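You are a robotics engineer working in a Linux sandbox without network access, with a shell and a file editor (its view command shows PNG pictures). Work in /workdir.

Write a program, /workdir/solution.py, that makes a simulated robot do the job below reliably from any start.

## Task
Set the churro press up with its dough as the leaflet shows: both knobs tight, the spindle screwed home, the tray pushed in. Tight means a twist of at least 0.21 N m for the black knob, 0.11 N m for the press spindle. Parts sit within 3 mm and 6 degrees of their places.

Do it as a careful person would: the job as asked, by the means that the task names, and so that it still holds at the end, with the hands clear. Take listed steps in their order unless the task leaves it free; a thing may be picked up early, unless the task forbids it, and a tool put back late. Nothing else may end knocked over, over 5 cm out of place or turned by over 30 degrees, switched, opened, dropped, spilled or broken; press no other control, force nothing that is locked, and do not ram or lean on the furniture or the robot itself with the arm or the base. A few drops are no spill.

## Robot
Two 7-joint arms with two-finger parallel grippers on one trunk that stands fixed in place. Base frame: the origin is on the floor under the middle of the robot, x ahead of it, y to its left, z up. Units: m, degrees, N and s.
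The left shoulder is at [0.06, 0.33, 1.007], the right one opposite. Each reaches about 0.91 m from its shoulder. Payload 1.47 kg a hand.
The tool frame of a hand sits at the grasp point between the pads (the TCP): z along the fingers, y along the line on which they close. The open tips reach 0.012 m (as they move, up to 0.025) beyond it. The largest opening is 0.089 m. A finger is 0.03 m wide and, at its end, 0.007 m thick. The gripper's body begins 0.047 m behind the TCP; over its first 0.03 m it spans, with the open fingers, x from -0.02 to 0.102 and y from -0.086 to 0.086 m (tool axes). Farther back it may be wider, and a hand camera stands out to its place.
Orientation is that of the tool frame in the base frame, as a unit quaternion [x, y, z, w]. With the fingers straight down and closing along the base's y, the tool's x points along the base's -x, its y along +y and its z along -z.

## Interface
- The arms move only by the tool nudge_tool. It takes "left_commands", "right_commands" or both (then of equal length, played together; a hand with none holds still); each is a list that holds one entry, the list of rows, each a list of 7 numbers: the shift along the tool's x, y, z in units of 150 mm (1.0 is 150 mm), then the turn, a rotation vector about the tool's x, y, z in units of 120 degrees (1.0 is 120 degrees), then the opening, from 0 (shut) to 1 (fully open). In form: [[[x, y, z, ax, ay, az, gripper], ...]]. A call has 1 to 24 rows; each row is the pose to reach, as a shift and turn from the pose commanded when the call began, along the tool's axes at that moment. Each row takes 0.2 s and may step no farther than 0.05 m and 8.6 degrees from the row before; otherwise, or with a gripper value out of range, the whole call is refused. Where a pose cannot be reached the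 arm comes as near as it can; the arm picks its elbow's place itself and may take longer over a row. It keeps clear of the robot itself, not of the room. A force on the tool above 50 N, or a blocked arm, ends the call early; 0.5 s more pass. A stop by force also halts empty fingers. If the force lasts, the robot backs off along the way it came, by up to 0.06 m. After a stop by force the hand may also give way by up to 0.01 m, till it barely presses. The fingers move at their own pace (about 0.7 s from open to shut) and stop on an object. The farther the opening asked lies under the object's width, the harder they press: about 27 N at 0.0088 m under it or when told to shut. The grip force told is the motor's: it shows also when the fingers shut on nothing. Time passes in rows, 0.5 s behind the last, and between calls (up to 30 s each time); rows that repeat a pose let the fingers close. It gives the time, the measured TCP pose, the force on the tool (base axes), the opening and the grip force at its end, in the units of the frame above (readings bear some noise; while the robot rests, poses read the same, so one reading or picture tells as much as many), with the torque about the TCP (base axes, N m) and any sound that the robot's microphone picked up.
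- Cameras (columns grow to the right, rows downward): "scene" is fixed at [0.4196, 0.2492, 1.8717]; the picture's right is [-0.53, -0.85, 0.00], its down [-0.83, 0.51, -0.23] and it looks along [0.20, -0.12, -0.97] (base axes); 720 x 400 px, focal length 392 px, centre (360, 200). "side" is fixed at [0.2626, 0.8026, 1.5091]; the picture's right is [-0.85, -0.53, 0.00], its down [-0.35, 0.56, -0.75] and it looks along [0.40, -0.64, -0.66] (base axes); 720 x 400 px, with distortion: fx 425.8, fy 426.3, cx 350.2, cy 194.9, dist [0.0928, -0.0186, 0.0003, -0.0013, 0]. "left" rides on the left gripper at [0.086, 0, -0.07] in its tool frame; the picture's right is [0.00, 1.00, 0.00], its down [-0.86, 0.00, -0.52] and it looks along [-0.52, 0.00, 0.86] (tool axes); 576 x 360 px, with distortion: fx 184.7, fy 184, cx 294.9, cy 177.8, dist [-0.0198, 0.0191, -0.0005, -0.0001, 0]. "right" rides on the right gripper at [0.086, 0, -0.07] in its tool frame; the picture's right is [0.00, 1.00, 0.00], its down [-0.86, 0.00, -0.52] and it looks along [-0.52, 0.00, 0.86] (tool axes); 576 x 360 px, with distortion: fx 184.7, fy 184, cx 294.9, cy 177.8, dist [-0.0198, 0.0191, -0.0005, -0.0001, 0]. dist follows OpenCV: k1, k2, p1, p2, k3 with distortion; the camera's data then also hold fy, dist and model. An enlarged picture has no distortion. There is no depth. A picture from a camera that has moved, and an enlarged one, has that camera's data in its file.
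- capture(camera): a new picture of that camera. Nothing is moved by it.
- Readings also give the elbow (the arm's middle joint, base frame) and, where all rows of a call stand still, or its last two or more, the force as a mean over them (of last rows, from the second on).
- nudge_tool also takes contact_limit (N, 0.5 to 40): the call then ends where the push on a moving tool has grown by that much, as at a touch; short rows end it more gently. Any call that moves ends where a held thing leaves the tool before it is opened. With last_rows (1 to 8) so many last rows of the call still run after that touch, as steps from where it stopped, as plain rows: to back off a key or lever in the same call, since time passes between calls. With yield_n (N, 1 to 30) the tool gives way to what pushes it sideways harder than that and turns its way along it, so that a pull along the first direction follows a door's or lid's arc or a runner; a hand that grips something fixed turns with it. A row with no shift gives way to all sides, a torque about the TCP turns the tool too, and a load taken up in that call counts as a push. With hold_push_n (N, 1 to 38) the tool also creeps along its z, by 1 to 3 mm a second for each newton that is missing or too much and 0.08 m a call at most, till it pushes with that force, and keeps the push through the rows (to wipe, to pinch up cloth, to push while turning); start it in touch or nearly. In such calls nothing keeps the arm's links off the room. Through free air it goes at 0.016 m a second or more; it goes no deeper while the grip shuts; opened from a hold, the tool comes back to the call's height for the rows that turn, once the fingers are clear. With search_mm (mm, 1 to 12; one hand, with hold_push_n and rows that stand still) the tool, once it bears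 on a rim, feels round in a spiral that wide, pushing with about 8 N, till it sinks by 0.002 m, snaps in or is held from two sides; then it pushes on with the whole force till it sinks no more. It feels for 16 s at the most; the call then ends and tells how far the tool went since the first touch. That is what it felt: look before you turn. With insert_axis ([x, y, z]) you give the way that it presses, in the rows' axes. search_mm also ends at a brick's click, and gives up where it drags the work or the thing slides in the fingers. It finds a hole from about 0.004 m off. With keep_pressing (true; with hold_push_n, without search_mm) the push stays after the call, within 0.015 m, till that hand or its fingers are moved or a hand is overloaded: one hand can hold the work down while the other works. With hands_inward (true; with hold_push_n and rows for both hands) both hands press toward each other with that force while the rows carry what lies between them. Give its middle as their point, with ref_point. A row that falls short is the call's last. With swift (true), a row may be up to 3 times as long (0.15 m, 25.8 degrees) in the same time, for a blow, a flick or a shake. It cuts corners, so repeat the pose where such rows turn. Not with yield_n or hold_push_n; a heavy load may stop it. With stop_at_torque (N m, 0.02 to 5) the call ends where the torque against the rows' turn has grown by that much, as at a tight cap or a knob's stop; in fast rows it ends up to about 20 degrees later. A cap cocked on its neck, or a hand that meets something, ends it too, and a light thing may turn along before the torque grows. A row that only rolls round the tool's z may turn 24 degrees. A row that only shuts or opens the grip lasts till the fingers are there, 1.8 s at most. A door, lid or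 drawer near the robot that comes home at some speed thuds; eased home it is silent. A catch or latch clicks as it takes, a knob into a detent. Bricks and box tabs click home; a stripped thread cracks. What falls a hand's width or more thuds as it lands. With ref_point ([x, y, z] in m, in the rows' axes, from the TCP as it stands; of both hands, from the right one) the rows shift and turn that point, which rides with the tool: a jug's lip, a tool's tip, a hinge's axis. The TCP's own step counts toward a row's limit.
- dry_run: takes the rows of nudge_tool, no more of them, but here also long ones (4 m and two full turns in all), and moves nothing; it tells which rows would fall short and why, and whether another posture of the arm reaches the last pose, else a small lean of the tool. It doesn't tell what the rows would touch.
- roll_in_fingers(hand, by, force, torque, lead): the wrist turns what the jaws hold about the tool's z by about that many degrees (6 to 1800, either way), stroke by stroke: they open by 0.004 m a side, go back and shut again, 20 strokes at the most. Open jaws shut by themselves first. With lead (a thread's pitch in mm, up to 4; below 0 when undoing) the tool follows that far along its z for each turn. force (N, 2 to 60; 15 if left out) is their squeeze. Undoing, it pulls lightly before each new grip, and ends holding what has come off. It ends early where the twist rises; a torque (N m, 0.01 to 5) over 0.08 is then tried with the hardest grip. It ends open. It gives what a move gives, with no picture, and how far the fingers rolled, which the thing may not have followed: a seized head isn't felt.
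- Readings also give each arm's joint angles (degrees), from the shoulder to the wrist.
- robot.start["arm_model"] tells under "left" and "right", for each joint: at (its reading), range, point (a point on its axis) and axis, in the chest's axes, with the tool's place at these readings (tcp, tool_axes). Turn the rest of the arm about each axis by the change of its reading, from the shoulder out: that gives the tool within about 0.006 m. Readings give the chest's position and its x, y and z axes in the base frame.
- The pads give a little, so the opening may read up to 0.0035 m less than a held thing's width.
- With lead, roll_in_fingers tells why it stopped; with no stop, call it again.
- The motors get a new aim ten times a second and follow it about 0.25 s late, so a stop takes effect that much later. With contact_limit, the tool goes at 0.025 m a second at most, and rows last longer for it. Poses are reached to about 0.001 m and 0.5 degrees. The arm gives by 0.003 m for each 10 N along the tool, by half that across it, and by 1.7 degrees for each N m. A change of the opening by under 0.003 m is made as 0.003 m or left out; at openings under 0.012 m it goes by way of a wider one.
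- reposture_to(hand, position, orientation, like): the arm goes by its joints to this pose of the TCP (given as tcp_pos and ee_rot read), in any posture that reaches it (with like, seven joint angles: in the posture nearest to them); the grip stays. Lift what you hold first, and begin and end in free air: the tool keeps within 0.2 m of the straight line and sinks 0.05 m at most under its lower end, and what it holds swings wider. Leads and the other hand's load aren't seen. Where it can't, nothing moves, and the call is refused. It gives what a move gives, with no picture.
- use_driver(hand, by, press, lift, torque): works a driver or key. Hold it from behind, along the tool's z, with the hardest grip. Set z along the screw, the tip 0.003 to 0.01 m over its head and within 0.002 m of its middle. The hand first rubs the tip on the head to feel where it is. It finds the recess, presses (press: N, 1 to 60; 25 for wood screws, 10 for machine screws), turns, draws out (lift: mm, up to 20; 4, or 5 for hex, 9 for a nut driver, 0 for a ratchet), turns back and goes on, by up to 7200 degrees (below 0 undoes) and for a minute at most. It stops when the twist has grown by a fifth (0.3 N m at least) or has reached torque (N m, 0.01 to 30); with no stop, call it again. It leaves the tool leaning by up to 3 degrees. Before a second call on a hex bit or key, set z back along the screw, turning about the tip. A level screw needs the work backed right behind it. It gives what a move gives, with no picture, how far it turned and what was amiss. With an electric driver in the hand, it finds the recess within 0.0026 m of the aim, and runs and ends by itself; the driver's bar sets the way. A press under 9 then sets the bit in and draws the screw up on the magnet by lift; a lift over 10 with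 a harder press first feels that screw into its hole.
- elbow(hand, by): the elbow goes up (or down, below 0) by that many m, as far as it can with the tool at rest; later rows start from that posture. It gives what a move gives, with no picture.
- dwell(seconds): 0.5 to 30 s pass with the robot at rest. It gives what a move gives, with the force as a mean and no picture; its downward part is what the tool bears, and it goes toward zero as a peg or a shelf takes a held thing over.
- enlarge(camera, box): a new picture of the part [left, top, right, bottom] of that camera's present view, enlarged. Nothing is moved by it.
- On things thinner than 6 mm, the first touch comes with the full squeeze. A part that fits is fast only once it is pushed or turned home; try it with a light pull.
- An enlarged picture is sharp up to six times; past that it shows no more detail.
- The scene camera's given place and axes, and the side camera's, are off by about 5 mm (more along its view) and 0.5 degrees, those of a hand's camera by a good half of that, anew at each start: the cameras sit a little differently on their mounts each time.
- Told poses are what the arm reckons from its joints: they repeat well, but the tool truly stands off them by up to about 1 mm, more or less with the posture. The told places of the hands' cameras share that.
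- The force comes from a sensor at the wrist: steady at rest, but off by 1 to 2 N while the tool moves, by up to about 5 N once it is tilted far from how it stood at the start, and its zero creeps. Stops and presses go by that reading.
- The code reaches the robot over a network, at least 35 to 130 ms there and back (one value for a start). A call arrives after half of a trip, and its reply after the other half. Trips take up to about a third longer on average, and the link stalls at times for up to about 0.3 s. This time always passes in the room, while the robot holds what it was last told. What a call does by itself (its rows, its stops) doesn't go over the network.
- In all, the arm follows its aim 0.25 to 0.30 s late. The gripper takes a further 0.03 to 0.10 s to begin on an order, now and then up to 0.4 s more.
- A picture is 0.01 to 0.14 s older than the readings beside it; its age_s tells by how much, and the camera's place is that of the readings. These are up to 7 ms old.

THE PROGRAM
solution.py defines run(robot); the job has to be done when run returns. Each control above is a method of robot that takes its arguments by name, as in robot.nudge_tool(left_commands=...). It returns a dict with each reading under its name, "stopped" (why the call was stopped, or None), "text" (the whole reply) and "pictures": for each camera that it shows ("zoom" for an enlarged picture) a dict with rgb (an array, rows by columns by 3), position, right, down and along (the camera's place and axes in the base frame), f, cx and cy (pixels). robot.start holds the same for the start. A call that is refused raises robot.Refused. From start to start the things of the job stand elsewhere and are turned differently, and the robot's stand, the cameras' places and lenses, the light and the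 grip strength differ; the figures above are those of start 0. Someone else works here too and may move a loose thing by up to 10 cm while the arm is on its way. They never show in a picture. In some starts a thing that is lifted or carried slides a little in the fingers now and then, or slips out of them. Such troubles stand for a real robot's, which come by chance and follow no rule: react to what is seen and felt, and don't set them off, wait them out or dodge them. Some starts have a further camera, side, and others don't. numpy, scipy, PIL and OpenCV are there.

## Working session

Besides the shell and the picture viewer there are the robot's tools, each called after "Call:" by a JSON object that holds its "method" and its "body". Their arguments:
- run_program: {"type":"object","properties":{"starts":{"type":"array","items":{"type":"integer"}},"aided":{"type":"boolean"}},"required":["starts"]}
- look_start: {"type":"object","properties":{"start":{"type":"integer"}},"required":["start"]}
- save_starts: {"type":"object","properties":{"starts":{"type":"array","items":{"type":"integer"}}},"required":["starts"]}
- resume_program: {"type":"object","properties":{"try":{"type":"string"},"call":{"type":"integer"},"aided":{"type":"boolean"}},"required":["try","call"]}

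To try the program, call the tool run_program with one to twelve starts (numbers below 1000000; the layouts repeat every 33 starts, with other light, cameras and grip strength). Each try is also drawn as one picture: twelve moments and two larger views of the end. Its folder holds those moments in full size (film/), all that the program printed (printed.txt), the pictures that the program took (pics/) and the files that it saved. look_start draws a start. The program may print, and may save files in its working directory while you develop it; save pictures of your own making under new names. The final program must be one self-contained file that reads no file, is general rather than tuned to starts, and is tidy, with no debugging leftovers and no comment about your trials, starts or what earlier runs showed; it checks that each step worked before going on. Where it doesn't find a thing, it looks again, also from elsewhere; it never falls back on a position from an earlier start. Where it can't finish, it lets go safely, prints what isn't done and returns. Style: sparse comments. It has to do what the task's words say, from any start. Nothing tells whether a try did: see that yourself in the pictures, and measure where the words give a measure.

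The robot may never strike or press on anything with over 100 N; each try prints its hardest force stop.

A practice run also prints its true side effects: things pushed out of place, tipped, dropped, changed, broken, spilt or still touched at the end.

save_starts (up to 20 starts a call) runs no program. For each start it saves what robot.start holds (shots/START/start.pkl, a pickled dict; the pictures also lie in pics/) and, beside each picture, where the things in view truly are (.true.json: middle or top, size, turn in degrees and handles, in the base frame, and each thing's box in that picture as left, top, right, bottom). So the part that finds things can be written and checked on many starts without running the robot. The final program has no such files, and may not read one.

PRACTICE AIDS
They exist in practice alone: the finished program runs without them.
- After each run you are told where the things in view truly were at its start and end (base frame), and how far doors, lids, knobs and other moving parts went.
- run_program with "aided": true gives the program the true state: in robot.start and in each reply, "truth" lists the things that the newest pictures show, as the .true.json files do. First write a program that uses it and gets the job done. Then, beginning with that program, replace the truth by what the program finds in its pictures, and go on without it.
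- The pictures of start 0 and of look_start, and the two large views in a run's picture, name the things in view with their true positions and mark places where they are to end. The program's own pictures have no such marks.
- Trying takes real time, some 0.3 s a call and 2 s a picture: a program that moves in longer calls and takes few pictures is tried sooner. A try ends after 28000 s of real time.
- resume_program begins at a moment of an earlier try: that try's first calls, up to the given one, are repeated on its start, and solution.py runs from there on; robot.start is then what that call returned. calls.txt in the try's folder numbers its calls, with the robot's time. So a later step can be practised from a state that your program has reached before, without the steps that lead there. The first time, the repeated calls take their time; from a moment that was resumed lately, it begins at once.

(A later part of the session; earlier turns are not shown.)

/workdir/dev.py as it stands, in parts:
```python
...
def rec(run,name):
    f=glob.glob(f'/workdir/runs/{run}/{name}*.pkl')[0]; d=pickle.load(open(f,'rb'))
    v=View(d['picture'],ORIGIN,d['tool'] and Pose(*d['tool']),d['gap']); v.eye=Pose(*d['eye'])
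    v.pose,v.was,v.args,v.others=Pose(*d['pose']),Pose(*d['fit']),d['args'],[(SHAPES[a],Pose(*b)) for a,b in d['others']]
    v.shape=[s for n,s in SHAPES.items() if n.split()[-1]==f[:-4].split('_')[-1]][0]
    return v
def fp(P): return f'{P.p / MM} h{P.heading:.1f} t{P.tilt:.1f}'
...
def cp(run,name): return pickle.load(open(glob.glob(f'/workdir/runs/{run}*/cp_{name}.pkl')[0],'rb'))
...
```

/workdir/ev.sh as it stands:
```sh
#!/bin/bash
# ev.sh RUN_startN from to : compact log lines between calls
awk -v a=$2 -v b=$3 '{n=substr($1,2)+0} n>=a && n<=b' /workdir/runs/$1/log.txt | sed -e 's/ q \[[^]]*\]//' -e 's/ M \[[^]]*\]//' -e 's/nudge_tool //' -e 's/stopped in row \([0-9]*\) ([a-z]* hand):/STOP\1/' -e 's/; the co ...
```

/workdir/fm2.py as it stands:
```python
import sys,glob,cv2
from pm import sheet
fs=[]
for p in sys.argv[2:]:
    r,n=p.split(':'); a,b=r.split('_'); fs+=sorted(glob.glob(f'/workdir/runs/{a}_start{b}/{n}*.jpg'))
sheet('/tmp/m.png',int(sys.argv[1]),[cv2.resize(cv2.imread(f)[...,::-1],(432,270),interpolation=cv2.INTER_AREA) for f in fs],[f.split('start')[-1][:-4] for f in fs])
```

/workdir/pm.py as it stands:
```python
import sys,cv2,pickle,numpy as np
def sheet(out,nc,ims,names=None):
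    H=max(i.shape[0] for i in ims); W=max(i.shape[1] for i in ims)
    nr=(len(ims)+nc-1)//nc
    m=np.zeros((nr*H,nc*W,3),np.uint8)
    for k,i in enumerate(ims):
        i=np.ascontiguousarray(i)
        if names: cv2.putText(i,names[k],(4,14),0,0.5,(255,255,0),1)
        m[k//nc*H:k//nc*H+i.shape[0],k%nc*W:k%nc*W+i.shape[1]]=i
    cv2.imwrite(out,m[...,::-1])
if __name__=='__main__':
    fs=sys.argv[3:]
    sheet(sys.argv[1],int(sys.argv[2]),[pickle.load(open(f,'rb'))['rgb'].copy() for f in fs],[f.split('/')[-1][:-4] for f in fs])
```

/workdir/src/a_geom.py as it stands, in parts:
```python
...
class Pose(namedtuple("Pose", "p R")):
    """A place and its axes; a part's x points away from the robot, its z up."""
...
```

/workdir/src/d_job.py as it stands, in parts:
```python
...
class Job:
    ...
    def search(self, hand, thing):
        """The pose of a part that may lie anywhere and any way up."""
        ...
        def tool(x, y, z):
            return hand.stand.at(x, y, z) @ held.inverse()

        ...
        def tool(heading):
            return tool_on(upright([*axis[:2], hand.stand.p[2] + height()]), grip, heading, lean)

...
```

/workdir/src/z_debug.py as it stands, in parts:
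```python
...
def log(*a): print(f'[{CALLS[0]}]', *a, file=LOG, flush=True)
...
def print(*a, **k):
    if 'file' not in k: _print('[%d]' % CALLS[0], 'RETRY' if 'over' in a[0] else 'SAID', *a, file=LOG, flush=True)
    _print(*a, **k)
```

```bash
cd /workdir && cat > t18.py <<'E'
from dev import *
c=cp('031_start10','6')
names='stand block dish die seal barrel dough piston yoke knob knob spindle tray'.split()
for n,(p,s) in zip(names,c['things']): 
    if not s: print(n, p and fp(Pose(*p)))
for f in ('f121','f122','f125','f126'):
    v=rec('031_start10',f); print(f,fp(v.tool),180-v.tool.tilt)
E
python3 t18.py; grep -E "^\[(236|238|239|240|296|297)\] nudge" runs/031_start10/log.txt | cut -c1-150; python3 fm2.py 2 031_10:f121 031_10:f126; ls runs/031_start10/film | head -20
```

```text
stand [678.29 117.61 739.59] h25.1 t0.0
block [709.18 340.32 740.  ] h-14.4 t0.0
dish [ 631.59 -273.48  740.  ] h-30.3 t0.0
knob [ 618.29 -182.67  740.  ] h1.3 t0.0
knob [ 568.76 -180.33  740.  ] h-1.5 t0.0
spindle [698.6  290.69 744.  ] h8.6 t0.0
tray [ 627.25 -108.42  740.  ] h1.3 t0.0
f121 [ 614.  -182.   810.1] h-180.0 t138.2 41.83655990170158
f122 [ 614.6 -181.4  810.6] h-179.3 t137.7 42.306068243350865
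f125 [ 613.9 -181.6  809.7] h-179.6 t137.9 42.09262404209639
f126 [ 613.3 -183.7  770.1] h179.9 t138.2 41.83700968352167
[236] nudge_tool r [ 614.  -182.   810.1] F [ 0.  -0.2  0.1] M [-0.05, -0.04, 0.02] gap 43.9 0.1 q [  -8   25   21  121 -117   16  120]   
[238] nudge_tool r [ 613.5 -182.9  795.7] F [-0.3  0.   0.2] M [-0.07, -0.06, 0.01] gap 43.9 0.1 q [  -8   27   22  121 -122   17  124]   
[239] nudge_tool r [ 613.9 -182.4  774. ] F [-0.4 -0.3  1. ] M [-0.03, -0.08, 0.02] gap 43.9 0.0 q [  -9   31   23  120 -125   19  127] {'contact_limi
[240] nudge_tool r [ 613.9 -182.5  854.1] F [-0.2 -0.2 -0.1] M [-0.05, -0.08, 0.02] gap 43.9 0.1 q [  -8   18   20  124 -104   12  108]   
[296] nudge_tool r [ 613.2 -182.5  796. ] F [-0.1  0.2 -0.1] M [-0.09, -0.07, -0.01] gap 43.9 0.0 q [  -8   27   21  121 -120   17  123]   
[297] nudge_tool r [ 613.3 -183.7  770.1] F [0.  0.2 0. ] M [-0.09, -0.05, -0.01] gap 43.9 0.0 q [  -8   31   22  120 -125   20  128] {'contact_limit'
00_0s.png
01_53s.png
02_89s.png
03_146s.png
04_208s.png
05_325s.png
06_453s.png
07_659s.png
08_772s.png
09_955s.png
10_1118s.png
11_1368s.png
```

View /tmp/m.png

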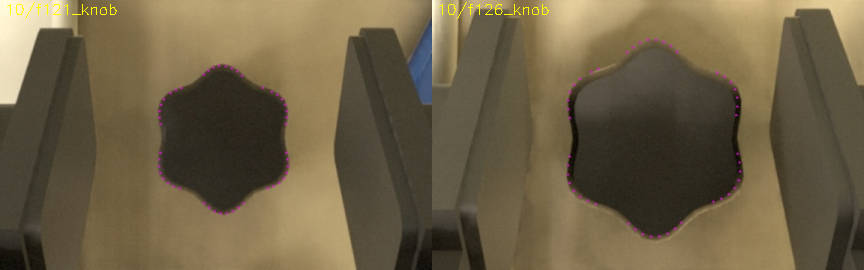

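```bash
cd /workdir && ./ev.sh 031_start16 700 745 150 | grep -v reposture
```

```text
[700] r [506.4 69.8 813.6] F [-0.2 0. -1.4] gap 3.3 25.1 
[700] T [0.579,0.07,0.789] -90.0 0 [0.779,0.8]
[701] FIT f159_tray fitted level match 0.94 [581.34 69.06 778.95] h0.1 t0.1 d [ 0.21 0.28 -1.07]
[701] FIT f160_tray fitted refine match 0.58 [582.3 69.06 780.02] h0.1 t0.4 d [1.17 0.28 0. ]
[701] FIT f161_tray fitted level match 0.84 [579.62 69.12 779.18] h0.1 t1.1 d [-0.01 -0.16 -0.84]
[701] FIT f162_tray fitted refine match 0.76 [579.46 69.07 780.02] h0.1 t0.4 d [-0.17 -0.21 -0. ]
[702] r [506.4 69.9 801.1] F [-0.4 -0.4 -1.5] gap 3.3 25.3 
[702] T [0.579,0.07,0.776] -90.0 1 [0.765,0.787]
[703] r [582.2 69.9 801.3] F [-0.3 -0.1 -1.3] gap 3.3 25.2 cl4 
[703] T [0.655,0.07,0.777] -90.0 1 [0.766,0.787]
[704] FIT f163_tray fitted level match 0.77 [654.63 68.87 766.51] h0.2 t0.1 d [-0.4 -0.39 -0.71]
[704] FIT f164_tray fitted refine match 0.75 [654.24 68.83 767.22] h0.1 t0.1 d [-0.79 -0.43 0. ]
[706] r [582. 70. 797.1] F [-0.2 -0.3 -1.2] gap 3.3 25.3 
[706] T [0.655,0.07,0.772] -90.0 1 [0.762,0.783]
[707] r [581.9 70.3 801.1] F [-0.3 -0.4 -1.3] gap 3.3 25.3 
[707] T [0.655,0.07,0.776] -90.0 1 [0.765,0.787]
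[708] r [582.7 69.9 797.1] F [ 0.1 -0.3 -1.3] gap 3.3 25.2 
[708] T [0.655,0.07,0.773] -90.0 1 [0.762,0.783]
[709] r [582.2 70. 800.7] F [-0.2 -0.3 -1.3] gap 3.3 25.1 
[710] r [582.8 70.9 797.5] F [ 0.2 -0.2 -1.3] gap 3.3 25.2 
[710] T [0.656,0.071,0.773] -90.0 1 [0.762,0.784]
[711] r [583.1 71.2 787.8] F [-0.4 -0.4 -0.3] gap 3.0 25.1 cl3 STOP6 
[711] T [0.656,0.071,0.764] -90.0 0 [0.754,0.774]
[712] r [585.4 71.6 788.6] F [-0.1 -0.3 -1.2] gap 3.0 25.1 
[712] T [0.658,0.071,0.764] -90.0 0 [0.754,0.775]
[713] r [599.5 71.4 788.6] F [-0.6 -0.5 -1. ] gap 3.3 24.9 cl3.5 STOP11 
[713] T [0.672,0.071,0.764] -90.0 0 [0.754,0.775]
[714] r [599.5 71.7 789.5] F [-3.3 -0.2 -1.2] gap 3.3 25.7 
[714] T [0.672,0.071,0.765] -90.0 1 [0.754,0.776]
[715] r [599.3 71.3 789.5] F [-0.3 -0.5 -1.3] gap 3.3 25.8 cl3.5 STOP3 
[716] r [599.5 72. 789.8] F [-3. -0.6 -1.8] gap 3.3 25.0 
[717] r [599.3 71.4 789.9] F [-0.3 -0.2 -1.4] gap 3.3 24.8 cl3.5 STOP3 
[717] T [0.672,0.071,0.765] -90.0 0 [0.755,0.776]
[717] RETRY Starting this step over: the tray sticks short of the backstop.
[718] r [507.2 69.3 801. ] F [-0.1 -0.3 -1.3] gap 3.3 25.0 
[718] T [0.58,0.069,0.777] -90.0 1 [0.766,0.787]
[719] r [505.1 70.7 814.5] F [ 0. 0. -1.6] gap 3.3 25.2 
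[719] T [0.578,0.07,0.79] -90.0 0 [0.78,0.801]
[720] r [ 506.6 -107.8 813.7] F [ 0. -0.3 -1.4] gap 3.3 25.1 
[720] T [0.58,-0.107,0.789] -89.0 1 [0.778,0.8]
[721] r [ 541.4 -107.4 813.6] F [ 0.1 -0.3 -1.3] gap 3.3 25.4 
[721] T [0.615,-0.107,0.79] -89.0 0 [0.779,0.8]
[722] r [ 541.4 -106.3 773.9] F [-0.4 -0.2 -0.3] gap 3.0 24.6 cl3 STOP12 
[722] T [0.615,-0.106,0.75] -90.0 0 [0.74,0.76]
[723] r [ 541.4 -106.3 773.9] F [-0.2 -0.3 -0.6] gap 14.1 0.0 
[724] r [ 540.8 -106.3 813.6] F [-0.1 -0.2 -0.6] gap 14.1 0.1 
[725] r [ 540.9 -106.7 893.9] F [-0.2 -0.4 -0.5] gap 14.1 0.0 
[726] r [ 540.5 -106.9 1059.9] F [-0.2 -0.4 -0.5] gap 14.1 0.0 
[729] r [ 525.6 -144.1 1090. ] F [-0.3 0.1 -0.9] gap 24.1 0.1 
[730] r [ 542.7 -107.7 1000. ] F [-0.2 -0.3 -0.4] gap 24.1 0.1 
[731] r [ 542. -107.1 807.5] F [-0.3 -0.3 -0.5] gap 24.1 0.1 
[732] FIT f165_tray loose fit match 0.89 [ 616.35 -107.33 739.91] h0.1 t0.0 d [-0.21 0.05 -0. ]
[733] r [ 543.4 -106.9 794.2] F [-0.3 -0.4 -0.6] gap 24.1 0.0 
[734] r [ 542.4 -106.4 773.7] F [ 0.1 -0.4 -0.4] gap 24.1 0.1 cl5 
[735] FIT f166_tray loose fit match 0.93 [ 616.51 -107.72 739.98] h0.2 t0.0 d [ 0.16 -0.39 0.07]
[736] r [ 542.3 -106.3 773.6] F [ 0.2 0. -0.3] gap 3.0 24.9 
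[736] T [0.615,-0.107,0.75] -90.0 0 [0.74,0.76]
[737] r [ 542.4 -107.1 813.8] F [-0.1 0. -1.5] gap 3.3 25.2 
[737] T [0.615,-0.107,0.79] -90.0 1 [0.779,0.8]
[738] FIT f167_tray fitted level match 0.92 [ 616.97 -108.09 779.41] h-0.1 t0.2 d [ 0.5 0.3 -0.4]
[738] FIT f168_tray fitted refine match 0.89 [ 616.62 -107.95 779.81] h-0.1 t0.3 d [0.15 0.44 0. ]
[739] r [ 505.6 -106.7 812.8] F [-0.2 -0.4 -1.2] gap 3.3 24.8 
[739] T [0.579,-0.106,0.789] -89.0 0 [0.779,0.8]
[740] r [505.7 69.8 813.1] F [ 0.2 -0.4 -1.3] gap 3.3 24.9 
[740] T [0.578,0.07,0.789] -89.0 1 [0.778,0.8]
[741] FIT f169_tray fitted level match 0.93 [580.37 69.42 778.82] h0.4 t0.1 d [ 0.26 0.19 -0.7 ]
[741] FIT f170_tray fitted refine match 0.91 [579.4 69.59 779.52] h0.4 t0.1 d [-0.71 0.36 0. ]
[742] r [506.2 69.5 800.6] F [-0.3 -0.3 -1.5] gap 3.3 24.9 
[742] T [0.579,0.069,0.776] -90.0 1 [0.765,0.787]
[743] r [580.7 69.6 800.1] F [ 0. -0.2 -1.5] gap 3.3 25.3 cl4 
[743] T [0.654,0.069,0.776] -90.0 0 [0.766,0.787]
[744] FIT f171_tray fitted level match 0.82 [655.07 68.52 765.99] h-0.2 t0.2 d [ 0.56 -0.16 -0.8 ]
[744] FIT f172_tray fitted refine match 0.68 [655.44 68.5 766.8 ] h-0.3 t0.2 d [ 0.93 -0.17 0. ]
[744] FIT f173_tray fitted level match 0.95 [655.54 68.5 765.98] h-0.3 t0.2 d [ 0.02 -0.17 -0.82]
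[744] FIT f174_tray fitted refine match 0.74 [655.88 68.49 766.79] h-0.3 t0.2 d [ 0.36 -0.19 0. ]
[745] T [0.653,0.069,0.776] -90.0 0 [0.766,0.787]
```

```bash
cd /workdir && ./ev.sh 031_start21 68 150 130 | grep -v reposture | grep -v "FIT.*fitted refine"
```

```text
[68] l [564.2 440.1 803.6] F [ 0.4 0. -0.4] gap 5.1 26.1 
[68] T [0.562,0.465,0.778] -82.0 0 [0.775,0.78]
[69] FIT f033_seal fitted level match 0.94 [561.38 465.39 775.63] h14.9 t0.3 d [0.12 1.33 0.92]
[70] l [563.9 439.1 999.1] F [ 0.4 0.2 -0.8] gap 5.1 26.6 
[70] T [0.561,0.464,0.973] -82.0 0 [0.971,0.976]
[71] l [673.5 92.8 996.4] F [ 0.3 0.2 -0.6] gap 5.1 26.7 
[71] T [0.672,0.118,0.97] -84.0 1 [0.968,0.973]
[72] l [674.6 93.5 999.8] F [ 0.3 0.1 -0.6] gap 5.1 26.8 
[72] T [0.673,0.119,0.974] -84.0 0 [0.971,0.976]
[73] FIT f035_seal fitted level match 0.90 [672.89 118.55 973.48] h13.1 t0.5 d [0.53 1.08 2.62]
[74] FIT f036_stand stand refine match 0.85 [671.91 119.19 740.36] h21.0 t0.0 d [-0.26 0.49 0.45]
[75] l [674.1 94.3 867.3] F [ 0. 0.3 -0.4] gap 5.1 26.9 
[75] T [0.673,0.12,0.841] -85.0 0 [0.839,0.844]
[76] FIT f037_seal fitted level match 0.89 [672.75 119.84 839.63] h12.7 t0.2 d [ 0.22 0.46 -1.36]
[77] FIT f039_stand stand refine match 0.97 [672.13 118.79 739.93] h20.9 t0.0 d [ 0.22 -0.4 0.03]
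[78] l [674. 93.5 861.6] F [ 0.4 0.2 -0.4] gap 5.1 26.4 
[78] T [0.672,0.119,0.836] -84.0 1 [0.833,0.839]
[79] l [673.7 93.5 856.6] F [ 0.4 0.2 -0.5] gap 5.1 26.7 
[79] T [0.672,0.119,0.831] -84.0 1 [0.828,0.834]
[80] l [673.5 93.4 856.6] F [ 0.6 0.3 -0.3] gap 5.1 26.4 cl5 STOP3 
[81] l [673.4 93. 871.6] F [ 0.5 0.1 -0.2] gap 5.1 26.4 
[81] T [0.672,0.118,0.846] -85.0 1 [0.843,0.849]
[82] FIT f040_seal fitted level match 0.86 [671.59 118.39 844. ] h13.1 t0.5 d [-0.18 0.28 -1.42]
[83] FIT f042_stand stand refine match 0.95 [672.1 118.69 740.09] h21.0 t0.0 d [-0.03 -0.1 0.18]
[84] l [673.7 94.3 868.2] F [ 0.4 0.1 -0.4] gap 5.1 26.3 
[84] T [0.672,0.12,0.842] -85.0 1 [0.839,0.845]
[85] T [0.673,0.12,0.842] -85.0 1 [0.839,0.845]
[85] FIT f043_seal fitted level match 0.92 [672.31 119.62 841.5 ] h13.1 t0.3 d [ 0.18 0.51 -0.52]
[86] FIT f045_stand stand refine match 0.98 [672.2 118.98 739.95] h21.0 t0.0 d [0.1 0.29 0.04]
[87] l [673.5 93.8 861.2] F [ 0.2 0. -0.2] gap 5.1 27.0 
[87] T [0.672,0.119,0.835] -85.0 1 [0.832,0.838]
[88] l [673.3 93.3 856.6] F [ 0.4 -0.1 -0.4] gap 5.1 26.8 
[88] T [0.672,0.119,0.831] -85.0 0 [0.828,0.833]
[89] l [673.3 93.8 860.9] F [ 0.3 0. -0.3] gap 5.1 26.7 
[89] T [0.672,0.119,0.835] -85.0 0 [0.832,0.837]
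[90] l [673.3 94.1 856.7] F [ 0.4 0.2 -0.5] gap 5.1 26.1 
[91] l [673.1 93.9 856.5] F [ 0.2 0. -0.4] gap 5.1 26.5 cl5 STOP3 
[92] l [674. 93.8 872. ] F [ 0.4 0. -0.6] gap 5.1 27.2 
[92] T [0.673,0.119,0.846] -85.0 0 [0.843,0.848]
[93] FIT f046_seal fitted level match 0.84 [672.75 119.28 844.24] h13.2 t0.1 d [-0.2 0.43 -1.48]
[94] FIT f048_stand stand refine match 0.97 [672.47 118.88 740.11] h21.0 t0.0 d [ 0.27 -0.1 0.2 ]
[95] l [672.2 94.1 868.4] F [0.1 0.3 0. ] gap 5.1 27.1 
[95] T [0.671,0.12,0.843] -85.0 0 [0.84,0.845]
[96] FIT f049_seal fitted level match 0.85 [671.29 119.32 842.26] h13.2 t0.6 d [0.11 0.36 0.13]
[97] T [0.672,0.12,0.843] -85.0 0 [0.84,0.845]
[97] FIT f051_stand stand refine match 0.94 [672.16 119. 740.12] h20.9 t0.0 d [-0.31 0.12 0.21]
[98] l [673.7 93.8 861.3] F [ 0.1 0.4 -0.4] gap 5.1 26.5 
[98] T [0.673,0.119,0.835] -85.0 1 [0.832,0.838]
[99] l [673.6 93.6 856.8] F [-0.1 0.4 -0.5] gap 5.1 26.3 
[99] T [0.672,0.119,0.831] -85.0 1 [0.828,0.834]
[100] l [673.3 93.4 856.6] F [-0.2 0.4 0.2] gap 5.1 26.9 cl5 STOP3 
[100] T [0.672,0.118,0.83] -85.0 1 [0.828,0.833]
[101] l [673.8 93.4 872.1] F [ 0.1 0.1 -0.2] gap 5.1 26.6 
[101] T [0.673,0.119,0.846] -85.0 1 [0.843,0.849]
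[101] RETRY Starting this step over: the seal does not go into its place.
[102] l [673.9 93.3 998.8] F [ 0.4 0.3 -0.5] gap 5.1 26.7 
[102] T [0.673,0.119,0.973] -85.0 0 [0.97,0.975]
[103] l [563.8 439.7 999.9] F [ 0.5 0.3 -0.5] gap 5.1 27.0 
[103] T [0.562,0.465,0.974] -84.0 0 [0.971,0.977]
[104] l [565. 440.6 803.2] F [ 0.5 0.2 -0.7] gap 5.1 27.1 
[104] T [0.563,0.466,0.777] -84.0 0 [0.774,0.78]
[105] l [564.2 441.1 768.6] F [0. 0.1 0. ] gap 5.1 26.5 cl3 STOP11 
[105] T [0.562,0.466,0.743] -84.0 0 [0.74,0.745]
[106] l [564.2 441.2 768.9] F [0.6 0.3 0.4] gap 12.8 0.2 
[106] T [0.562,0.466,0.742] -84.0 0 [0.74,0.745]
[107] l [564.5 441.3 808.6] F [ 0.2 0.2 -0.4] gap 12.8 0.1 
[108] l [563.9 441. 888.1] F [ 0.3 0.3 -0.6] gap 12.8 0.0 
[109] l [ 563.6 440.2 1060.9] F [ 0.4 0.3 -0.5] gap 12.8 0.0 
[112] l [ 465.1 439.6 1010.2] F [ 0.5 0.2 -0.4] gap 17.9 0.0 
[113] l [ 566.1 441.5 1000.1] F [ 0.5 0.2 -0.4] gap 17.9 0.1 
[114] l [565.3 442.6 792.6] F [ 0.5 0.1 -0.5] gap 17.9 0.1 
[115] FIT f052_seal loose fit match 0.83 [562.02 466.66 740.04] h-0.0 t0.0 d [-0.47 -0.82 0.14]
[116] l [565.8 441.7 780.5] F [ 0.4 0.2 -0.6] gap 17.9 0.0 
[117] l [564.2 441.7 769. ] F [ 0.4 0.1 -0.6] gap 17.9 0.1 cl5 
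[118] FIT f053_seal loose fit match 0.93 [562. 466.64 739.95] h-0.0 t0.0 d [-0.01 -0.02 0.04]
[119] l [564.2 441.7 769.1] F [ 0.6 0.2 -0.3] gap 5.1 26.2 
[119] T [0.562,0.467,0.743] -84.0 0 [0.74,0.745]
[120] l [564.8 441.5 804.2] F [ 0.2 0.3 -0.5] gap 5.1 26.8 
[120] T [0.563,0.467,0.778] -84.0 0 [0.775,0.78]
[121] FIT f054_seal fitted level match 0.92 [562.27 467.3 775.27] h15.1 t0.1 d [-0.27 0.83 0.23]
[122] l [565.1 443.2 999.6] F [ 0.5 0.3 -0.6] gap 5.1 26.9 
[122] T [0.563,0.468,0.973] -84.0 1 [0.97,0.976]
[123] l [673.6 93.3 997.5] F [ 0.3 0. -0.1] gap 5.1 26.4 
[123] T [0.673,0.118,0.971] -86.0 0 [0.968,0.974]
[124] FIT f056_seal fitted level match 0.95 [672.11 118.82 968.83] h13.0 t0.1 d [-0.29 0.53 0.54]
[125] FIT f058_stand stand refine match 0.81 [671.96 118.93 740.24] h21.0 t0.0 d [-0.2 -0.07 0.33]
[126] l [672.9 93.5 871.5] F [ 0.5 0.1 -0.5] gap 5.1 26.5 
[126] T [0.672,0.119,0.845] -86.0 0 [0.842,0.847]
[127] T [0.672,0.118,0.845] -86.0 0 [0.842,0.847]
[127] FIT f059_seal fitted level match 0.87 [671.52 119.02 842.33] h13.1 t0.2 d [ 0.65 -0.08 0.06]
[128] FIT f061_stand stand refine match 0.94 [672.15 118.94 740.08] h21.0 t0.0 d [0.19 0.01 0.17]
[129] l [674. 93.6 863.6] F [ 0.4 0.2 -0.4] gap 5.1 25.9 
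[129] T [0.673,0.119,0.837] -87.0 0 [0.834,0.84]
[130] l [673. 93. 859.5] F [ 0.4 -0.1 -0.6] gap 5.1 27.6 
[130] T [0.673,0.119,0.833] -87.0 0 [0.83,0.836]
[131] l [673.1 92.3 856.5] F [-0.5 0.6 3.3] gap 5.1 26.5 cl5 
[131] T [0.673,0.118,0.83] -87.0 0 [0.827,0.833]
[132] l [673.3 91.2 856.7] F [-0.7 -0.8 4.1] gap 12.8 0.0 
[132] T [0.673,0.114,0.825] -82.0 20 [0.813,0.838]
[133] l [673.5 92.2 892.6] F [ 0.6 0.3 -0.6] gap 12.8 0.0 
[133] T [0.673,0.115,0.826] -80.0 18 [0.814,0.838]
[134] l [673.7 91.5 896.7] F [ 0. 0.4 -0.3] gap 12.8 0.2 
[135] l [673.6 97. 894.8] F [-1.2 5. -1.7] gap 49.6 0.1 
[136] FIT f062_stand stand refine match 0.85 [672.25 119.05 740.02] h21.0 t0.0 d [0.09 0.1 0.11]
[137] FIT f063_seal <genexpr> level match 0.48 [672.16 120.5 814.45] h21.0 t0.0 d [-0.09 1.46 -0.46]
[137] FIT f064_seal <genexpr> level match 0.79 [672.47 115.58 815.44] h21.0 t0.0 d [-0.03 -0.47 0.53]
[137] SEATED seal [-1.04 -3.31 75.53] h-0.0 t0.0 [-1.04 -3.31 0.53] 0.79 0
[137] RETRY Starting this step over: the seal is not seen in its place.
[138] l [ 672.1 92.1 1062.8] F [ 0.3 0.5 -0.5] gap 49.9 0.1 
[138] T [0.673,0.119,0.818] -82.0 0 [0.815,0.82]
[140] FIT f065_stand stand refine match 0.91 [672.14 119. 739.88] h21.0 t0.0 d [-0.11 -0.04 -0.03]
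[141] FIT f066_seal <genexpr> level match 0.99 [672.09 119.3 815.86] h21.0 t0.0 d [-0.04 0.3 0.95]
[141] FIT f067_seal <genexpr> level match 0.97 [672.09 119.31 815.95] h21.0 t0.0 d [-0.05 0.06 1.05]
[141] SEATED seal [ 0.06 0.29 75.95] h0.0 t0.0 [0.06 0.29 0.95] 0.99 0
[141] CHECKPOINT 1
[141] STEP 2 fit the barrel 176.7 3.8
[142] T [0.61,0.268,0.79] -85.0 0 [0.74,0.84]
[144] l [ 510.4 279.4 1009.7] F [ 0. 0. -0.6] gap 65.9 0.0 
[145] l [ 607.3 269.6 1000.5] F [-0.1 0.2 -0.6] gap 65.9 0.0 
[146] l [606.6 269.5 886.9] F [-0.6 0. -0.7] gap 65.9 0.1 
[147] FIT f068_barrel loose fit match 0.99 [609.18 268.88 740. ] h-0.0 t0.0 d [-0.44 -0.14 0.09]
[148] l [606.1 269.5 872.3] F [ 0. -0.2 -0.6] gap 65.9 0.0 
[149] l [606.2 269.2 838.8] F [ 0.3 0.2 -0.8] gap 65.9 0.0 cl5 
[150] FIT f069_barrel loose fit match 0.99 [608.89 268.58 740.15] h-0.0 t0.0 d [-0.29 -0.3 0.25]
```

```bash
cd /workdir && ./ev.sh 031_start16 745 770 150 | grep -v reposture; grep "FIT.*stand" runs/031_start16/log.txt | tail -5; for d in runs/031_start*; do grep "SEATED tray" $d/log.txt | tail -1; done
```

```text
[745] T [0.653,0.069,0.776] -90.0 0 [0.766,0.787]
[746] r [579. 71.3 796.8] F [ 0.1 -0.4 -1.4] gap 3.3 25.1 
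[746] T [0.652,0.071,0.773] -90.0 0 [0.762,0.783]
[747] r [578.7 71.4 800.6] F [ 0.1 -0.5 -1.6] gap 3.3 25.4 
[747] T [0.652,0.071,0.777] -90.0 0 [0.766,0.787]
[748] r [579.8 69.6 796.3] F [-0.1 -0.1 -1.5] gap 3.3 25.2 
[748] T [0.653,0.069,0.772] -90.0 0 [0.762,0.783]
[749] r [579.9 69.4 800.4] F [ 0.1 -0.2 -1.6] gap 3.3 25.1 
[750] r [579. 70.5 796.5] F [ 0. -0.1 -1.4] gap 3.3 25.2 
[750] T [0.652,0.07,0.772] -90.0 0 [0.762,0.783]
[751] r [579.3 71.3 787.7] F [ 0.6 -0.2 -0.3] gap 3.0 25.2 cl3 STOP6 
[751] T [0.652,0.071,0.764] -90.0 0 [0.754,0.774]
[752] r [580.9 70.8 788.1] F [ 0.1 -0.5 -1.4] gap 3.3 24.8 
[752] T [0.654,0.07,0.764] -90.0 0 [0.754,0.775]
[753] r [599.6 71.4 788.4] F [-0.5 -0.1 -1.5] gap 3.3 25.0 cl3.5 STOP13 
[753] T [0.672,0.071,0.765] -90.0 0 [0.755,0.775]
[754] r [599.9 71.2 788.7] F [-0.5 -0.2 -0.7] gap 14.1 0.1 
[754] T [0.672,0.071,0.764] -90.0 0 [0.754,0.774]
[755] r [599.6 71.1 828.3] F [ 0.2 0. -0.7] gap 14.1 0.0 
[756] r [599.6 71.1 828.3] F [ 0.2 0. -0.6] gap 50.0 0.0 
[757] FIT f175_stand stand refine match 0.96 [702.96 68.22 740.5 ] h-0.3 t0.0 d [-0.87 -1.2 0.59]
[758] FIT f176_tray <genexpr> level match 0.99 [674.07 69.84 754.04] h-0.2 t0.0 d [0.6 1.44 0.12]
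[758] FIT f177_tray <genexpr> level match 0.99 [674.07 69.9 753.96] h-0.2 t0.0 d [0.1 0.01 0.05]
[758] SEATED tray [-28.91 1.45 14.12] h0.1 t0.0 [0.59 1.45 0.12] 0.99 0
[758] CHECKPOINT 13
[759] r [ 599.1 70.1 1061. ] F [ 0. -0.1 -0.3] gap 50.0 0.0 
[760] DONE
[424] FIT f133_stand sight_stand refine match 0.83 [700.87  70.16 739.54] h-0.3 t0.0 d [ 0.44 -0.24 -0.21]
[566] FIT f136_stand sight_stand refine match 0.88 [701.32  70.19 739.85] h-0.2 t0.0 d [0.45 0.03 0.1 ]
[599] FIT f147_stand sight_stand refine match 0.77 [700.54  70.28 739.87] h-0.3 t0.0 d [-0.78  0.09  0.12]
[603] FIT f150_stand sight_stand refine match 0.79 [700.3   70.18 739.97] h-0.3 t0.0 d [-0.24 -0.11  0.21]
[757] FIT f175_stand sight_stand refine match 0.96 [702.96  68.22 740.5 ] h-0.3 t0.0 d [-0.87 -1.2   0.59]
[808] SEATED tray [-29.28   1.84  15.18] h0.0 t0.0 [0.22 1.84 1.18] 0.96 0
[751] SEATED tray [-29.18   0.35  14.94] h0.1 t0.0 [0.32 0.35 0.94] 0.99 0
[709] SEATED tray [-28.96   0.83  14.93] h-0.2 t0.0 [0.54 0.83 0.93] 1.0 0
[716] SEATED tray [-28.85   0.32  13.75] h0.0 t0.0 [ 0.65  0.32 -0.25] 1.0 0
[758] SEATED tray [-28.91   1.45  14.12] h0.1 t0.0 [0.59 1.45 0.12] 0.99 0
[738] SEATED tray [-29.02   0.7   14.66] h-0.1 t0.0 [0.48 0.7  0.66] 0.96 0
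[745] SEATED tray [-28.97  -1.46  14.62] h-0.2 t0.0 [ 0.53 -1.46  0.62] 0.97 0
[727] SEATED tray [-29.13  -0.61  14.05] h-0.2 t0.0 [ 0.37 -0.61  0.05] 0.97 0
[786] SEATED tray [-29.12   0.68  14.9 ] h-0.1 t0.0 [0.38 0.68 0.9 ] 0.96 0
[957] SEATED tray [-28.98   0.98  13.76] h0.0 t0.0 [ 0.52  0.98 -0.24] 0.96 0
[730] SEATED tray [-28.72  -1.06  14.17] h-0.1 t0.0 [ 0.78 -1.06  0.17] 0.97 0
```

```bash
cd /workdir && grep -l "seal is not seen\|seal does not" runs/*/log.txt; cat > t19.py <<'E'
import re,glob,numpy as np
np.set_printoptions(precision=1,suppress=True,linewidth=200)
for d in sorted(glob.glob('runs/03[01]_start*')+glob.glob('runs/029*')):
    L=open(d+'/log.txt').read().split('STEP 1 fit')
    if len(L)<2: continue
    L=L[1].split('STEP 2')[0].split('\n')
    M=[(np.array(m[1].split(),float),np.array(m[2].split(),float),float(m[3]),l) for l in L if (m:=re.search(r'nudge_tool l \[([^\]]*)\] F \[([^\]]*)\].*gap ([\d.]+)',l))]
    for i,(p,F,g,l) in enumerate(M):
        if 'contact_limit' in l and 850<p[2]<865 and g<7:
            out=f"{d[5:]:13} z {p[2]} drift {p[:2]-M[i-1][0][:2]} F {F} {'STOP' if 'stopped' in l else ''}"
            if M[i+1][2]>10: out+=f" open {M[i+1][0]-p} F{M[i+1][1]} wide F{[m[1] for m in M[i+1:] if m[2]>45][:1]}"
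            print(out)
E
python3 t19.py
```

```text
runs/030_start7/log.txt
runs/031_start21/log.txt
030_start11   z 856.7 drift [-0.1 -0.5] F [-0.5 -0.7  0.7] STOP open [0.  0.1 0.3] F[-0.4 -0.4  1.2] wide F[array([-1.2, -5.7, -0.9])]
030_start13   z 856.6 drift [-0.1 -0.1] F [-0.6  0.7  1. ] STOP open [-0.1 -0.2  0.3] F[-0.9  0.1  1.2] wide F[array([ 0.9,  4. , -0.7])]
030_start14   z 856.7 drift [ 0.1 -0.3] F [ 0.3  0.4 -0.1] STOP open [ 0.  -0.2  0.3] F[ 0.  -0.1  0.6] wide F[array([ 2.9,  4. , -1.7])]
030_start15   z 856.0 drift [0.4 0.3] F [-2.   1.   4.4]  open [-0.2 -0.2  0.4] F[-0.2 -0.1  0.9] wide F[array([ 1.7,  3.8, -1.2])]
030_start2    z 856.3 drift [ 0.  -0.3] F [0.3 0.3 0. ] STOP open [0.1 0.3 0.2] F[0.2 0.7 0.7] wide F[array([ 1.1,  4.4, -1.4])]
030_start5    z 856.8 drift [ 0.1 -0.4] F [-0.3 -0.2  0.5] STOP open [-0.1 -0.2  0.3] F[-0.2 -0.8  0.8] wide F[array([-2.5,  4.4, -0.6])]
030_start7    z 856.8 drift [ 0.3 -0.1] F [-0.8  0.8  0.3] STOP
030_start7    z 856.7 drift [0.6 0.5] F [-0.7  0.9  0.5] STOP
030_start7    z 856.8 drift [ 0.  -0.3] F [-0.8  0.9  0.2] STOP
030_start7    z 856.7 drift [0.2 0.1] F [-0.7  1.2  0.5] STOP
030_start7    z 856.8 drift [0.2 0.1] F [-1.   0.9  0.7] STOP
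030_start7    z 856.9 drift [0.3 0. ] F [-0.9  0.9  0.5] STOP
030_start7    z 856.7 drift [ 0.2 -0.3] F [-1.7  1.1  1.3] STOP open [0.  0.  0.2] F[-0.9  0.6  0.5] wide F[array([ 2.2,  4.6, -1.1])]
030_start8    z 856.5 drift [ 0.4 -0.4] F [ 0.4 -0.1 -0.2] STOP open [ 0.  -0.1  0.3] F[ 0.3 -0.3  0.3] wide F[array([ 1.7,  4.4, -1.4])]
031_start10   z 856.2 drift [0.3 0.1] F [ 0.4 -0.1  1.1] STOP open [ 0.  -0.2  0.3] F[ 0.8 -0.3  1.6] wide F[array([-0.4,  4. , -0.3])]
031_start13   z 856.6 drift [ 0.1 -0.1] F [-2.   1.5  4.3]  open [0.  0.  0.3] F[-0.7  0.5  0.9] wide F[array([ 1.1,  4.4, -1.2])]
031_start14   z 856.7 drift [0.3 0.1] F [-1.2  0.7  3.1]  open [ 0.  -0.9  0.1] F[-1.6 -0.1  3.5] wide F[array([ 2.5,  3.7, -1.6])]
031_start15   z 856.1 drift [0. 0.] F [-1.3  0.4  2.9]  open [ 0.4 -0.8  0.1] F[-1.2 -0.1  3.5] wide F[array([ 1.9,  4.2, -1. ])]
031_start16   z 856.1 drift [0.5 0.6] F [ 1.5  0.1 -1.3] STOP open [0.1 0.  0.2] F[ 1.2 -0.1 -1.2] wide F[array([ 2.8,  4. , -2.9])]
031_start17   z 856.0 drift [ 0.2 -0.4] F [ 0.7 -0.8  3.4]  open [-0.3 -0.4  0.1] F[-1.9 -0.7  5.2] wide F[array([ 1.3,  3.1, -1.3])]
031_start18   z 856.5 drift [ 0.3 -0.3] F [0.5 0.2 4.1]  open [-0.2 -1.  -0.1] F[ 0.  -0.1  4.3] wide F[array([ 2.8,  3.8, -0.7])]
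031_start19   z 856.3 drift [-0.2 -0.5] F [0.4 0.3 1.4] STOP open [-0.1 -0.2  0.3] F[ 0.5 -0.3  1.5] wide F[array([1.9, 5.1, 0. ])]
031_start20   z 856.6 drift [ 0.1 -0.3] F [-1.3  0.7  4.1]  open [-0.1 -1.9  0. ] F[-1.1 -0.5  4. ] wide F[array([ 0.6,  5.9, -0.1])]
031_start21   z 856.6 drift [-0.2 -0.1] F [ 0.6  0.3 -0.3] STOP
031_start21   z 856.5 drift [-0.2 -0.2] F [ 0.2  0.  -0.4] STOP
031_start21   z 856.6 drift [-0.3 -0.2] F [-0.2  0.4  0.2] STOP
031_start21   z 856.5 drift [ 0.1 -0.7] F [-0.5  0.6  3.3]  open [ 0.2 -1.1  0.2] F[-0.7 -0.8  4.1] wide F[array([-1.2,  5. , -1.7])]
031_start22   z 856.7 drift [-0.3 -0.3] F [ 0.1 -0.1  0.6] STOP open [ 0.  -0.2  0.3] F[ 0.5 -0.8  1. ] wide F[array([-1.9,  5.1, -0.4])]
031_start6    z 856.8 drift [0.5 0. ] F [-2.   0.4  3.1]  open [-0.1 -1.1  0.2] F[-2.  -0.7  3.6] wide F[array([ 2.9,  4.6, -1.5])]
```

```bash
cd /workdir && grep -n "STEP\|RETRY" runs/031_start22/log.txt | cut -c1-120 | tail -9; grep -n "above 50\|50 N" runs/031_start22/log.txt | cut -c1-400; ./ev.sh 031_start22 765 800 170 | grep -v reposture
```

```text
439:[197] STEP 6 fit the yoke 259.1 204.1
501:[226] STEP 7 put the left knob on 262.2 293.5
615:[263] STEP 8 put the right knob on 262.2 334.9
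720:[297] STEP 9 tighten the left knob 262.2 371.4
1161:[477] STEP 10 tighten the right knob 684.1 373.8
1832:[778] RETRY Starting this step over: the knob does not follow the fingers.
1899:[802] STEP 11 put the spindle in 1152.6 373.8
1971:[836] STEP 12 screw the spindle home 1189.0 373.8
2135:[924] STEP 13 push the tray in 1359.8 373.8
691:[289] nudge_tool r [675.2  51.8 968.9] F [-1.5 -3.2 -0.3] M [0.04, 0.11, -0.02] gap 30.0 21.0 q [ 13  29  20  97   8  16 -26] {'contact_limit': 5} stopped in row 3 (right hand): the force on the tool passed its limit at 50 N (the readings are from after the stop); the commanded pose is now the measured one 
[765] dwell l [680.6 55.5 964.7] F [ 1.2 -0.6 1.2] gap 30.8 21.0 {'seconds': 0.5} 
[766] dwell l [680.6 55.5 964.7] F [1.9 0.1 1. ] gap 30.8 21.3 {'seconds': 0.5} 
[766] TWIST 0.37
[767] l [680.4 55.6 964.7] F [ 1.9 -0.4 0.9] gap 31.2 21.2 
[767] T [0.634,0.172,0.942] -52.0 0 [0.93,0.953]
[767] T [0.68,0.057,0.942] -65.0 0 [0.93,0.953]
[768] dwell l [680.4 55.6 964.7] F [ 3.4 -1.1 1. ] gap 31.2 21.1 {'seconds': 0.5} 
[769] dwell l [680.3 55.6 964.7] F [1.4 0. 0.8] gap 31.2 21.0 {'seconds': 0.5} 
[769] TWIST 0.39
[770] l [680. 56. 964.8] F [-1. 0.5 1.2] gap 31.6 21.1 
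[771] dwell l [680. 56. 964.8] F [-0.7 0.7 0.9] gap 31.6 20.1 {'seconds': 0.5} 
[772] dwell l [680. 56. 964.8] F [-1.4 1.2 1.5] gap 31.6 21.5 {'seconds': 0.5} 
[772] TWIST 0.35
[773] l [680.3 55.6 964.7] F [ 0.5 -0.4 0.9] gap 32.0 21.3 
[773] T [0.68,0.057,0.942] -66.0 0 [0.93,0.953]
[774] dwell l [680.3 55.6 964.7] F [ 0.6 -1.7 1. ] gap 32.0 20.9 {'seconds': 0.5} 
[775] dwell l [680.3 55.6 964.7] F [-0.9 -1.3 0.8] gap 32.0 20.6 {'seconds': 0.5} 
[775] TWIST 0.32
[776] l [680.2 55.3 964.8] F [ 0.9 -1.4 0.8] gap 32.0 20.6 
[777] dwell l [680.2 55.3 964.8] F [ 1.6 -2.2 1. ] gap 32.0 20.6 {'seconds': 0.5} 
[778] dwell l [680.2 55.3 964.8] F [ 1.3 -1.9 1.2] gap 32.0 21.3 {'seconds': 0.5} 
[778] TWIST 0.31
[778] RETRY Starting this step over: the knob does not follow the fingers.
[779] l [680.3 55.4 964.7] F [ 0.7 -1.5 1.7] gap 41.6 0.2 
[780] l [ 680.3 55.5 1059.7] F [ 0.5 -1.8 0.9] gap 41.6 0.0 
[781] l [ 680.3 55.4 1059.7] F [ 0.6 -1.3 0.8] gap 44.4 0.1 
[782] l [ 679.5 54.9 1025.3] F [ 0.5 -1.4 1.3] gap 44.4 0.0 
[783] FIT f134_stand stand refine match 0.97 [657.13 114.07 740.08] h21.2 t0.0 d [0.06 0.02 0.11]
[784] FIT f135_knob <genexpr> level match 1.00 [679.98 56.42 932.11] h24.0 t0.0 d [0.76 0.99 1.48]
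[784] FIT f136_knob <genexpr> level match 1.00 [680.07 56.39 932.7 ] h24.0 t0.0 d [ 0.61 -0.3 2.08]
[784] SEATED knob [ 0.5 -62.01 192.14] h2.9 t0.0 [1.07 0.65 1.48] 1.0 2115
[785] l [680.9 56.2 993.7] F [ 0.3 -1.3 0.9] gap 44.4 0.0 
[786] l [680.3 56. 964.7] F [ 0.7 -1.1 1.3] gap 44.4 0.0 cl5 
[787] dwell l [680.3 56. 964.9] F [ 0.7 -1.3 1.2] gap 44.4 0.1 {'seconds': 0.5} 
[788] dwell l [680.3 56.1 964.9] F [ 0.6 -1.3 1.2] gap 44.4 0.0 {'seconds': 0.5} 
[789] dwell l [680.3 56.1 964.9] F [ 0.7 -1.2 1.2] gap 44.4 0.1 {'seconds': 0.5} 
[789] TWIST 0.08
[790] l [680.1 55.3 964.9] F [ 2.1 -2.6 1. ] gap 30.4 20.5 {'stop_at_torque': 0.2} STOP2 the torque grew by the amount asked
[791] l [680.1 55.3 964.9] F [ 0.1 -2.6 1.7] gap 30.8 21.3 
[792] dwell l [680.1 55.3 964.9] F [-0.9 -2.5 1.8] gap 30.8 20.7 {'seconds': 0.5} 
[793] dwell l [680.1 55.3 964.9] F [-0.4 -2.7 1.7] gap 30.8 20.6 {'seconds': 0.5} 
[793] TWIST 0.39
[794] l [680.3 55. 964.8] F [ 1.9 -3.2 1.5] gap 31.2 21.1 
[795] dwell l [680.3 55. 964.8] F [ 1.5 -2.2 1.3] gap 31.2 21.0 {'seconds': 0.5} 
[796] dwell l [680.3 55. 964.8] F [ 4.4 -4.1 1.3] gap 31.2 21.0 {'seconds': 0.5} 
[796] TWIST 0.48
[797] l [679.7 55.8 964.9] F [ 0.8 -1.2 1.2] gap 37.6 0.1 
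[798] l [679.6 55.9 994.7] F [ 0.9 -1.3 1.4] gap 37.6 0.1 
[799] l [ 680.7 55.3 1025.3] F [ 0.7 -1.6 1.3] gap 37.6 0.1 
[800] FIT f137_stand stand refine match 0.80 [657.08 114.43 740.11] h21.3 t0.0 d [-0.05 0.36 0.14]
```

```bash
cd /workdir && ./ev.sh 031_start22 278 297 170 | grep -v "reposture\|fitted refine"; awk '{n=substr($1,2)+0} n>=600 && n<=778' runs/031_start22/log.txt | grep TWIST | tr '\n' ' ' | sed 's/TWIST //g'
```

```text
[278] T [0.634,0.173,0.949] -63.0 0 [0.938,0.961]
[278] T [0.68,0.057,0.981] -45.0 0 [0.97,0.993]
[278] FIT f119_knob fitted level match 0.88 [679.06 56.43 967.78] h-16.5 t0.1 d [-0.35 -0.35 -2.3 ]
[279] T [0.68,0.057,0.982] -45.0 0 [0.97,0.993]
[280] r [675.4 52.5 984.8] F [-0.5 0. 0. ] gap 30.4 20.4 
[280] T [0.68,0.057,0.966] -45.0 0 [0.954,0.977]
[281] FIT f121_knob fitted level match 0.85 [679.66 56.49 953.76] h-16.0 t0.1 d [-0.08 -0.14 -0.53]
[283] r [675.6 52.2 977.1] F [-0.3 0.4 0.1] gap 30.4 21.1 
[283] T [0.68,0.057,0.958] -45.0 1 [0.946,0.97]
[284] r [675.1 53.2 973. ] F [-0.7 0. 0. ] gap 30.4 20.0 
[284] T [0.68,0.058,0.954] -45.0 1 [0.942,0.966]
[285] r [675.1 53.1 977.3] F [-0.5 0.1 -0.2] gap 30.4 20.5 
[285] T [0.68,0.058,0.958] -45.0 1 [0.947,0.97]
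[286] r [675.7 52.2 972.9] F [-0.4 0.1 0.1] gap 30.4 20.6 
[286] T [0.68,0.057,0.954] -45.0 1 [0.942,0.966]
[287] r [675.7 52.3 977.1] F [-0.6 0.2 -0.2] gap 30.4 21.3 
[287] T [0.681,0.057,0.958] -45.0 1 [0.946,0.97]
[288] r [675.2 53.3 972.5] F [-0.3 0.1 0.3] gap 30.4 20.9 
[288] T [0.68,0.058,0.954] -45.0 1 [0.942,0.965]
[289] r [675.2 51.8 968.9] F [-1.5 -3.2 -0.3] gap 30.0 21.0 cl5 STOP3 the force on the tool passed its limit at 50 N (the readings are from after the stop)
[289] T [0.635,0.172,0.949] -63.0 0 [0.938,0.961]
[289] T [0.68,0.057,0.949] -44.0 0 [0.938,0.961]
[290] r [673.3 54.8 968.8] F [-1.3 -2.5 -0.5] gap 30.0 20.8 
[290] T [0.68,0.057,0.949] -74.0 0 [0.938,0.961]
[291] r [673.3 54.9 968.8] F [-0.9 -1.6 -2. ] gap 30.0 20.6 cl4 STOP4 
[292] r [673.3 54.8 968.8] F [-2.2 -3.2 -1. ] gap 30.0 21.0 
[293] r [673.3 54.8 968.9] F [-0.4 0.3 0.3] gap 38.4 0.1 
[294] r [ 672.9 56.2 1008.9] F [ 0. -0.2 0.3] gap 38.4 0.1 
[295] r [ 673. 55.9 1008.7] F [-0.5 0. 0.3] gap 50.4 0.1 
[297] FIT f123_knob <genexpr> level match 1.00 [679.29 55.69 940.1 ] h15.9 t0.0 d [-0.29 -0.82 2.12]
[297] FIT f124_knob <genexpr> level match 1.00 [679.28 55.68 940.1 ] h15.7 t0.0 d [-0.05 -0.07 2.12]
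[297] SEATED knob [ -0.57 -62.65 200.12] h-5.8 t0.0 [-0.57 -0.65 2.12] 1.0 30
[297] CHECKPOINT 8
[297] STEP 9 tighten the left knob 262.2 371.4
[601] 0.17 [604] 0.23 [607] 0.24 [610] 0.27 [613] 0.35 [616] 0.46 [619] 0.35 [622] 0.35 [625] 0.29 [628] 0.25 [631] 0.2 [635] 0.11 [638] 0.27 [641] 0.32 [644] 0.31 [647] 0.33 [650] 0.23 [653] 0.14 [656] 0.14 [659] 0.13 [662] 0.19 [665] 0.35 [668] 0.41 [671] 0.32 [674] 0.31 [677] 0.31 [680] 0.26 [684] 0.09 [687] 0.18 [690] 0.27 [693] 0.34 [696] 0.31 [699] 0.29 [702] 0.31 [705] 0.16 [708] 0.1 [711] 0.03 [714] 0.37 [717] 0.41 [720] 0.29 [723] 0.35 [726] 0.31 [729] 0.28 [733] 0.12 [736] 0.21 [739] 0.08 [742] 0.35 [745] 0.27 [748] 0.34 [751] 0.27 [754] 0.25 [757] 0.09 [760] 0.1 [763] 0.18 [766] 0.37 [769] 0.39 [772] 0.35 [775] 0.32 [778] 0.31 
```

```bash
cd /workdir && ls runs/031_start22 | grep -v "^f[0-9]\|^cp_"; grep -n "^ *28[89]\|^ *290" runs/031_start22/calls.txt | cut -c1-600; grep -c "passed its limit" runs/0[23]*/log.txt | grep -v ":0"; grep -h "passed its limit" runs/0[23]*/log.txt | cut -c1-100 | head -20
```

```text
calls.txt
film
film.png
log.txt
pics
printed.txt
solution.py
288:288 362.1 s nudge_tool
289:289 363.3 s nudge_tool
290:290 364.9 s nudge_tool
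runs/031_start22/log.txt:1
[289] nudge_tool r [675.2  51.8 968.9] F [-1.5 -3.2 -0.3] M [0.04, 0.11, -0.02] gap 30.0 21.0 q [ 13
```

```bash
cd /workdir && cat > solution.py <<'E'
def run(robot):
    print(robot.start["text"][:600])
E
```

```text
(no output)
```

Call:
{"method": "resume_program", "body": {"try": "031_start22", "call": 289}}

```text
start 22: the program ran to its end; ended at 363 s after 0 calls; force stops 1, the hardest at 50 N; side effects: churro knob2 is still touched; picture: runs/032_start22/film.png
truly, at the start (base frame, m): press stand middle [0.634, 0.106, 0.84], turned -68.0 degrees; star die middle [0.747, 0.449, 0.771], turned -111.0 degrees; barrel seal middle [0.609, 0.562, 0.742], turned -81.0 degrees; press barrel middle [0.562, 0.318, 0.79], turned -115.0 degrees; chilled dough middle [0.661, -0.317, 0.773], turned -67.0 degrees; press piston middle [0.59, 0.436, 0.755], turned -109.0 degrees; press yoke middle [0.805, -0.274, 0.753], turned -109.0 degrees; catch tray middle [0.73, -0.11, 0.75], turned -87.0 degrees; black knob middle [0.582, -0.135, 0.751], turned -80.0 degrees; black knob middle [0.603, -0.06, 0.751], turned -58.0 degrees; press spindle middle [0.71, 0.356, 0.796], turned -111.0 degrees; parts block middle [0.729, 0.403, 0.755], turned -111.0 degrees
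truly, at the end (base frame, m): press stand middle [0.634, 0.105, 0.84], turned -69.0 degrees; star die middle [0.657, 0.114, 0.811], turned -69.0 degrees; barrel seal middle [0.657, 0.114, 0.817], turned -88.0 degrees; press barrel middle [0.657, 0.115, 0.87], turned -83.0 degrees; chilled dough middle [0.658, 0.114, 0.857], turned -28.0 degrees; press piston middle [0.658, 0.115, 0.901], turned -150.0 degrees; press yoke middle [0.657, 0.114, 0.933], turned -69.0 degrees; catch tray middle [0.73, -0.11, 0.75], turned -87.0 degrees; black knob middle [0.635, 0.172, 0.949], turned -63.0 degrees; black knob middle [0.68, 0.057, 0.949], turned -44.0 degrees; press spindle middle [0.71, 0.356, 0.796], turned -111.0 degrees; parts block middle [0.728, 0.403, 0.755], turned -111.0 degrees; dough dish middle [0.661, -0.317, 0.743], turned -67.0 degrees
clock: 363.3
left_tcp_pos: [0.4699, 0.5002, 1.0601]
left_ee_rot: [0.976, -0.001, 0.216, 0.0]
left_contact_force: [0.2, -0.2, 0.3]
left_moment: [0.04, 0.03, 0.04]
left_finger_gap: 0.0496
left_grip_force: 0.1
left_joint angles: [-6.8, -25.0, -17.5, 133.1, 3.6, 48.1, -26.2]
left_elbow: [-0.0202, 0.336, 1.294]
right_tcp_pos: [0.6752, 0.0518, 0.9689]
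right_ee_rot: [0.86, 0.367, 0.325, -0.139]
right_contact_force: [-1.5, -3.2, -0.3]
right_moment: [0.04, 0.11, -0.02]
right_finger_gap: 0.03
right_grip_force: 21.0
right_joint angles: [13.4, 29.2, 20.4, 97.1, 8.5, 15.6, -25.8]
right_elbow: [0.2369, -0.2
```

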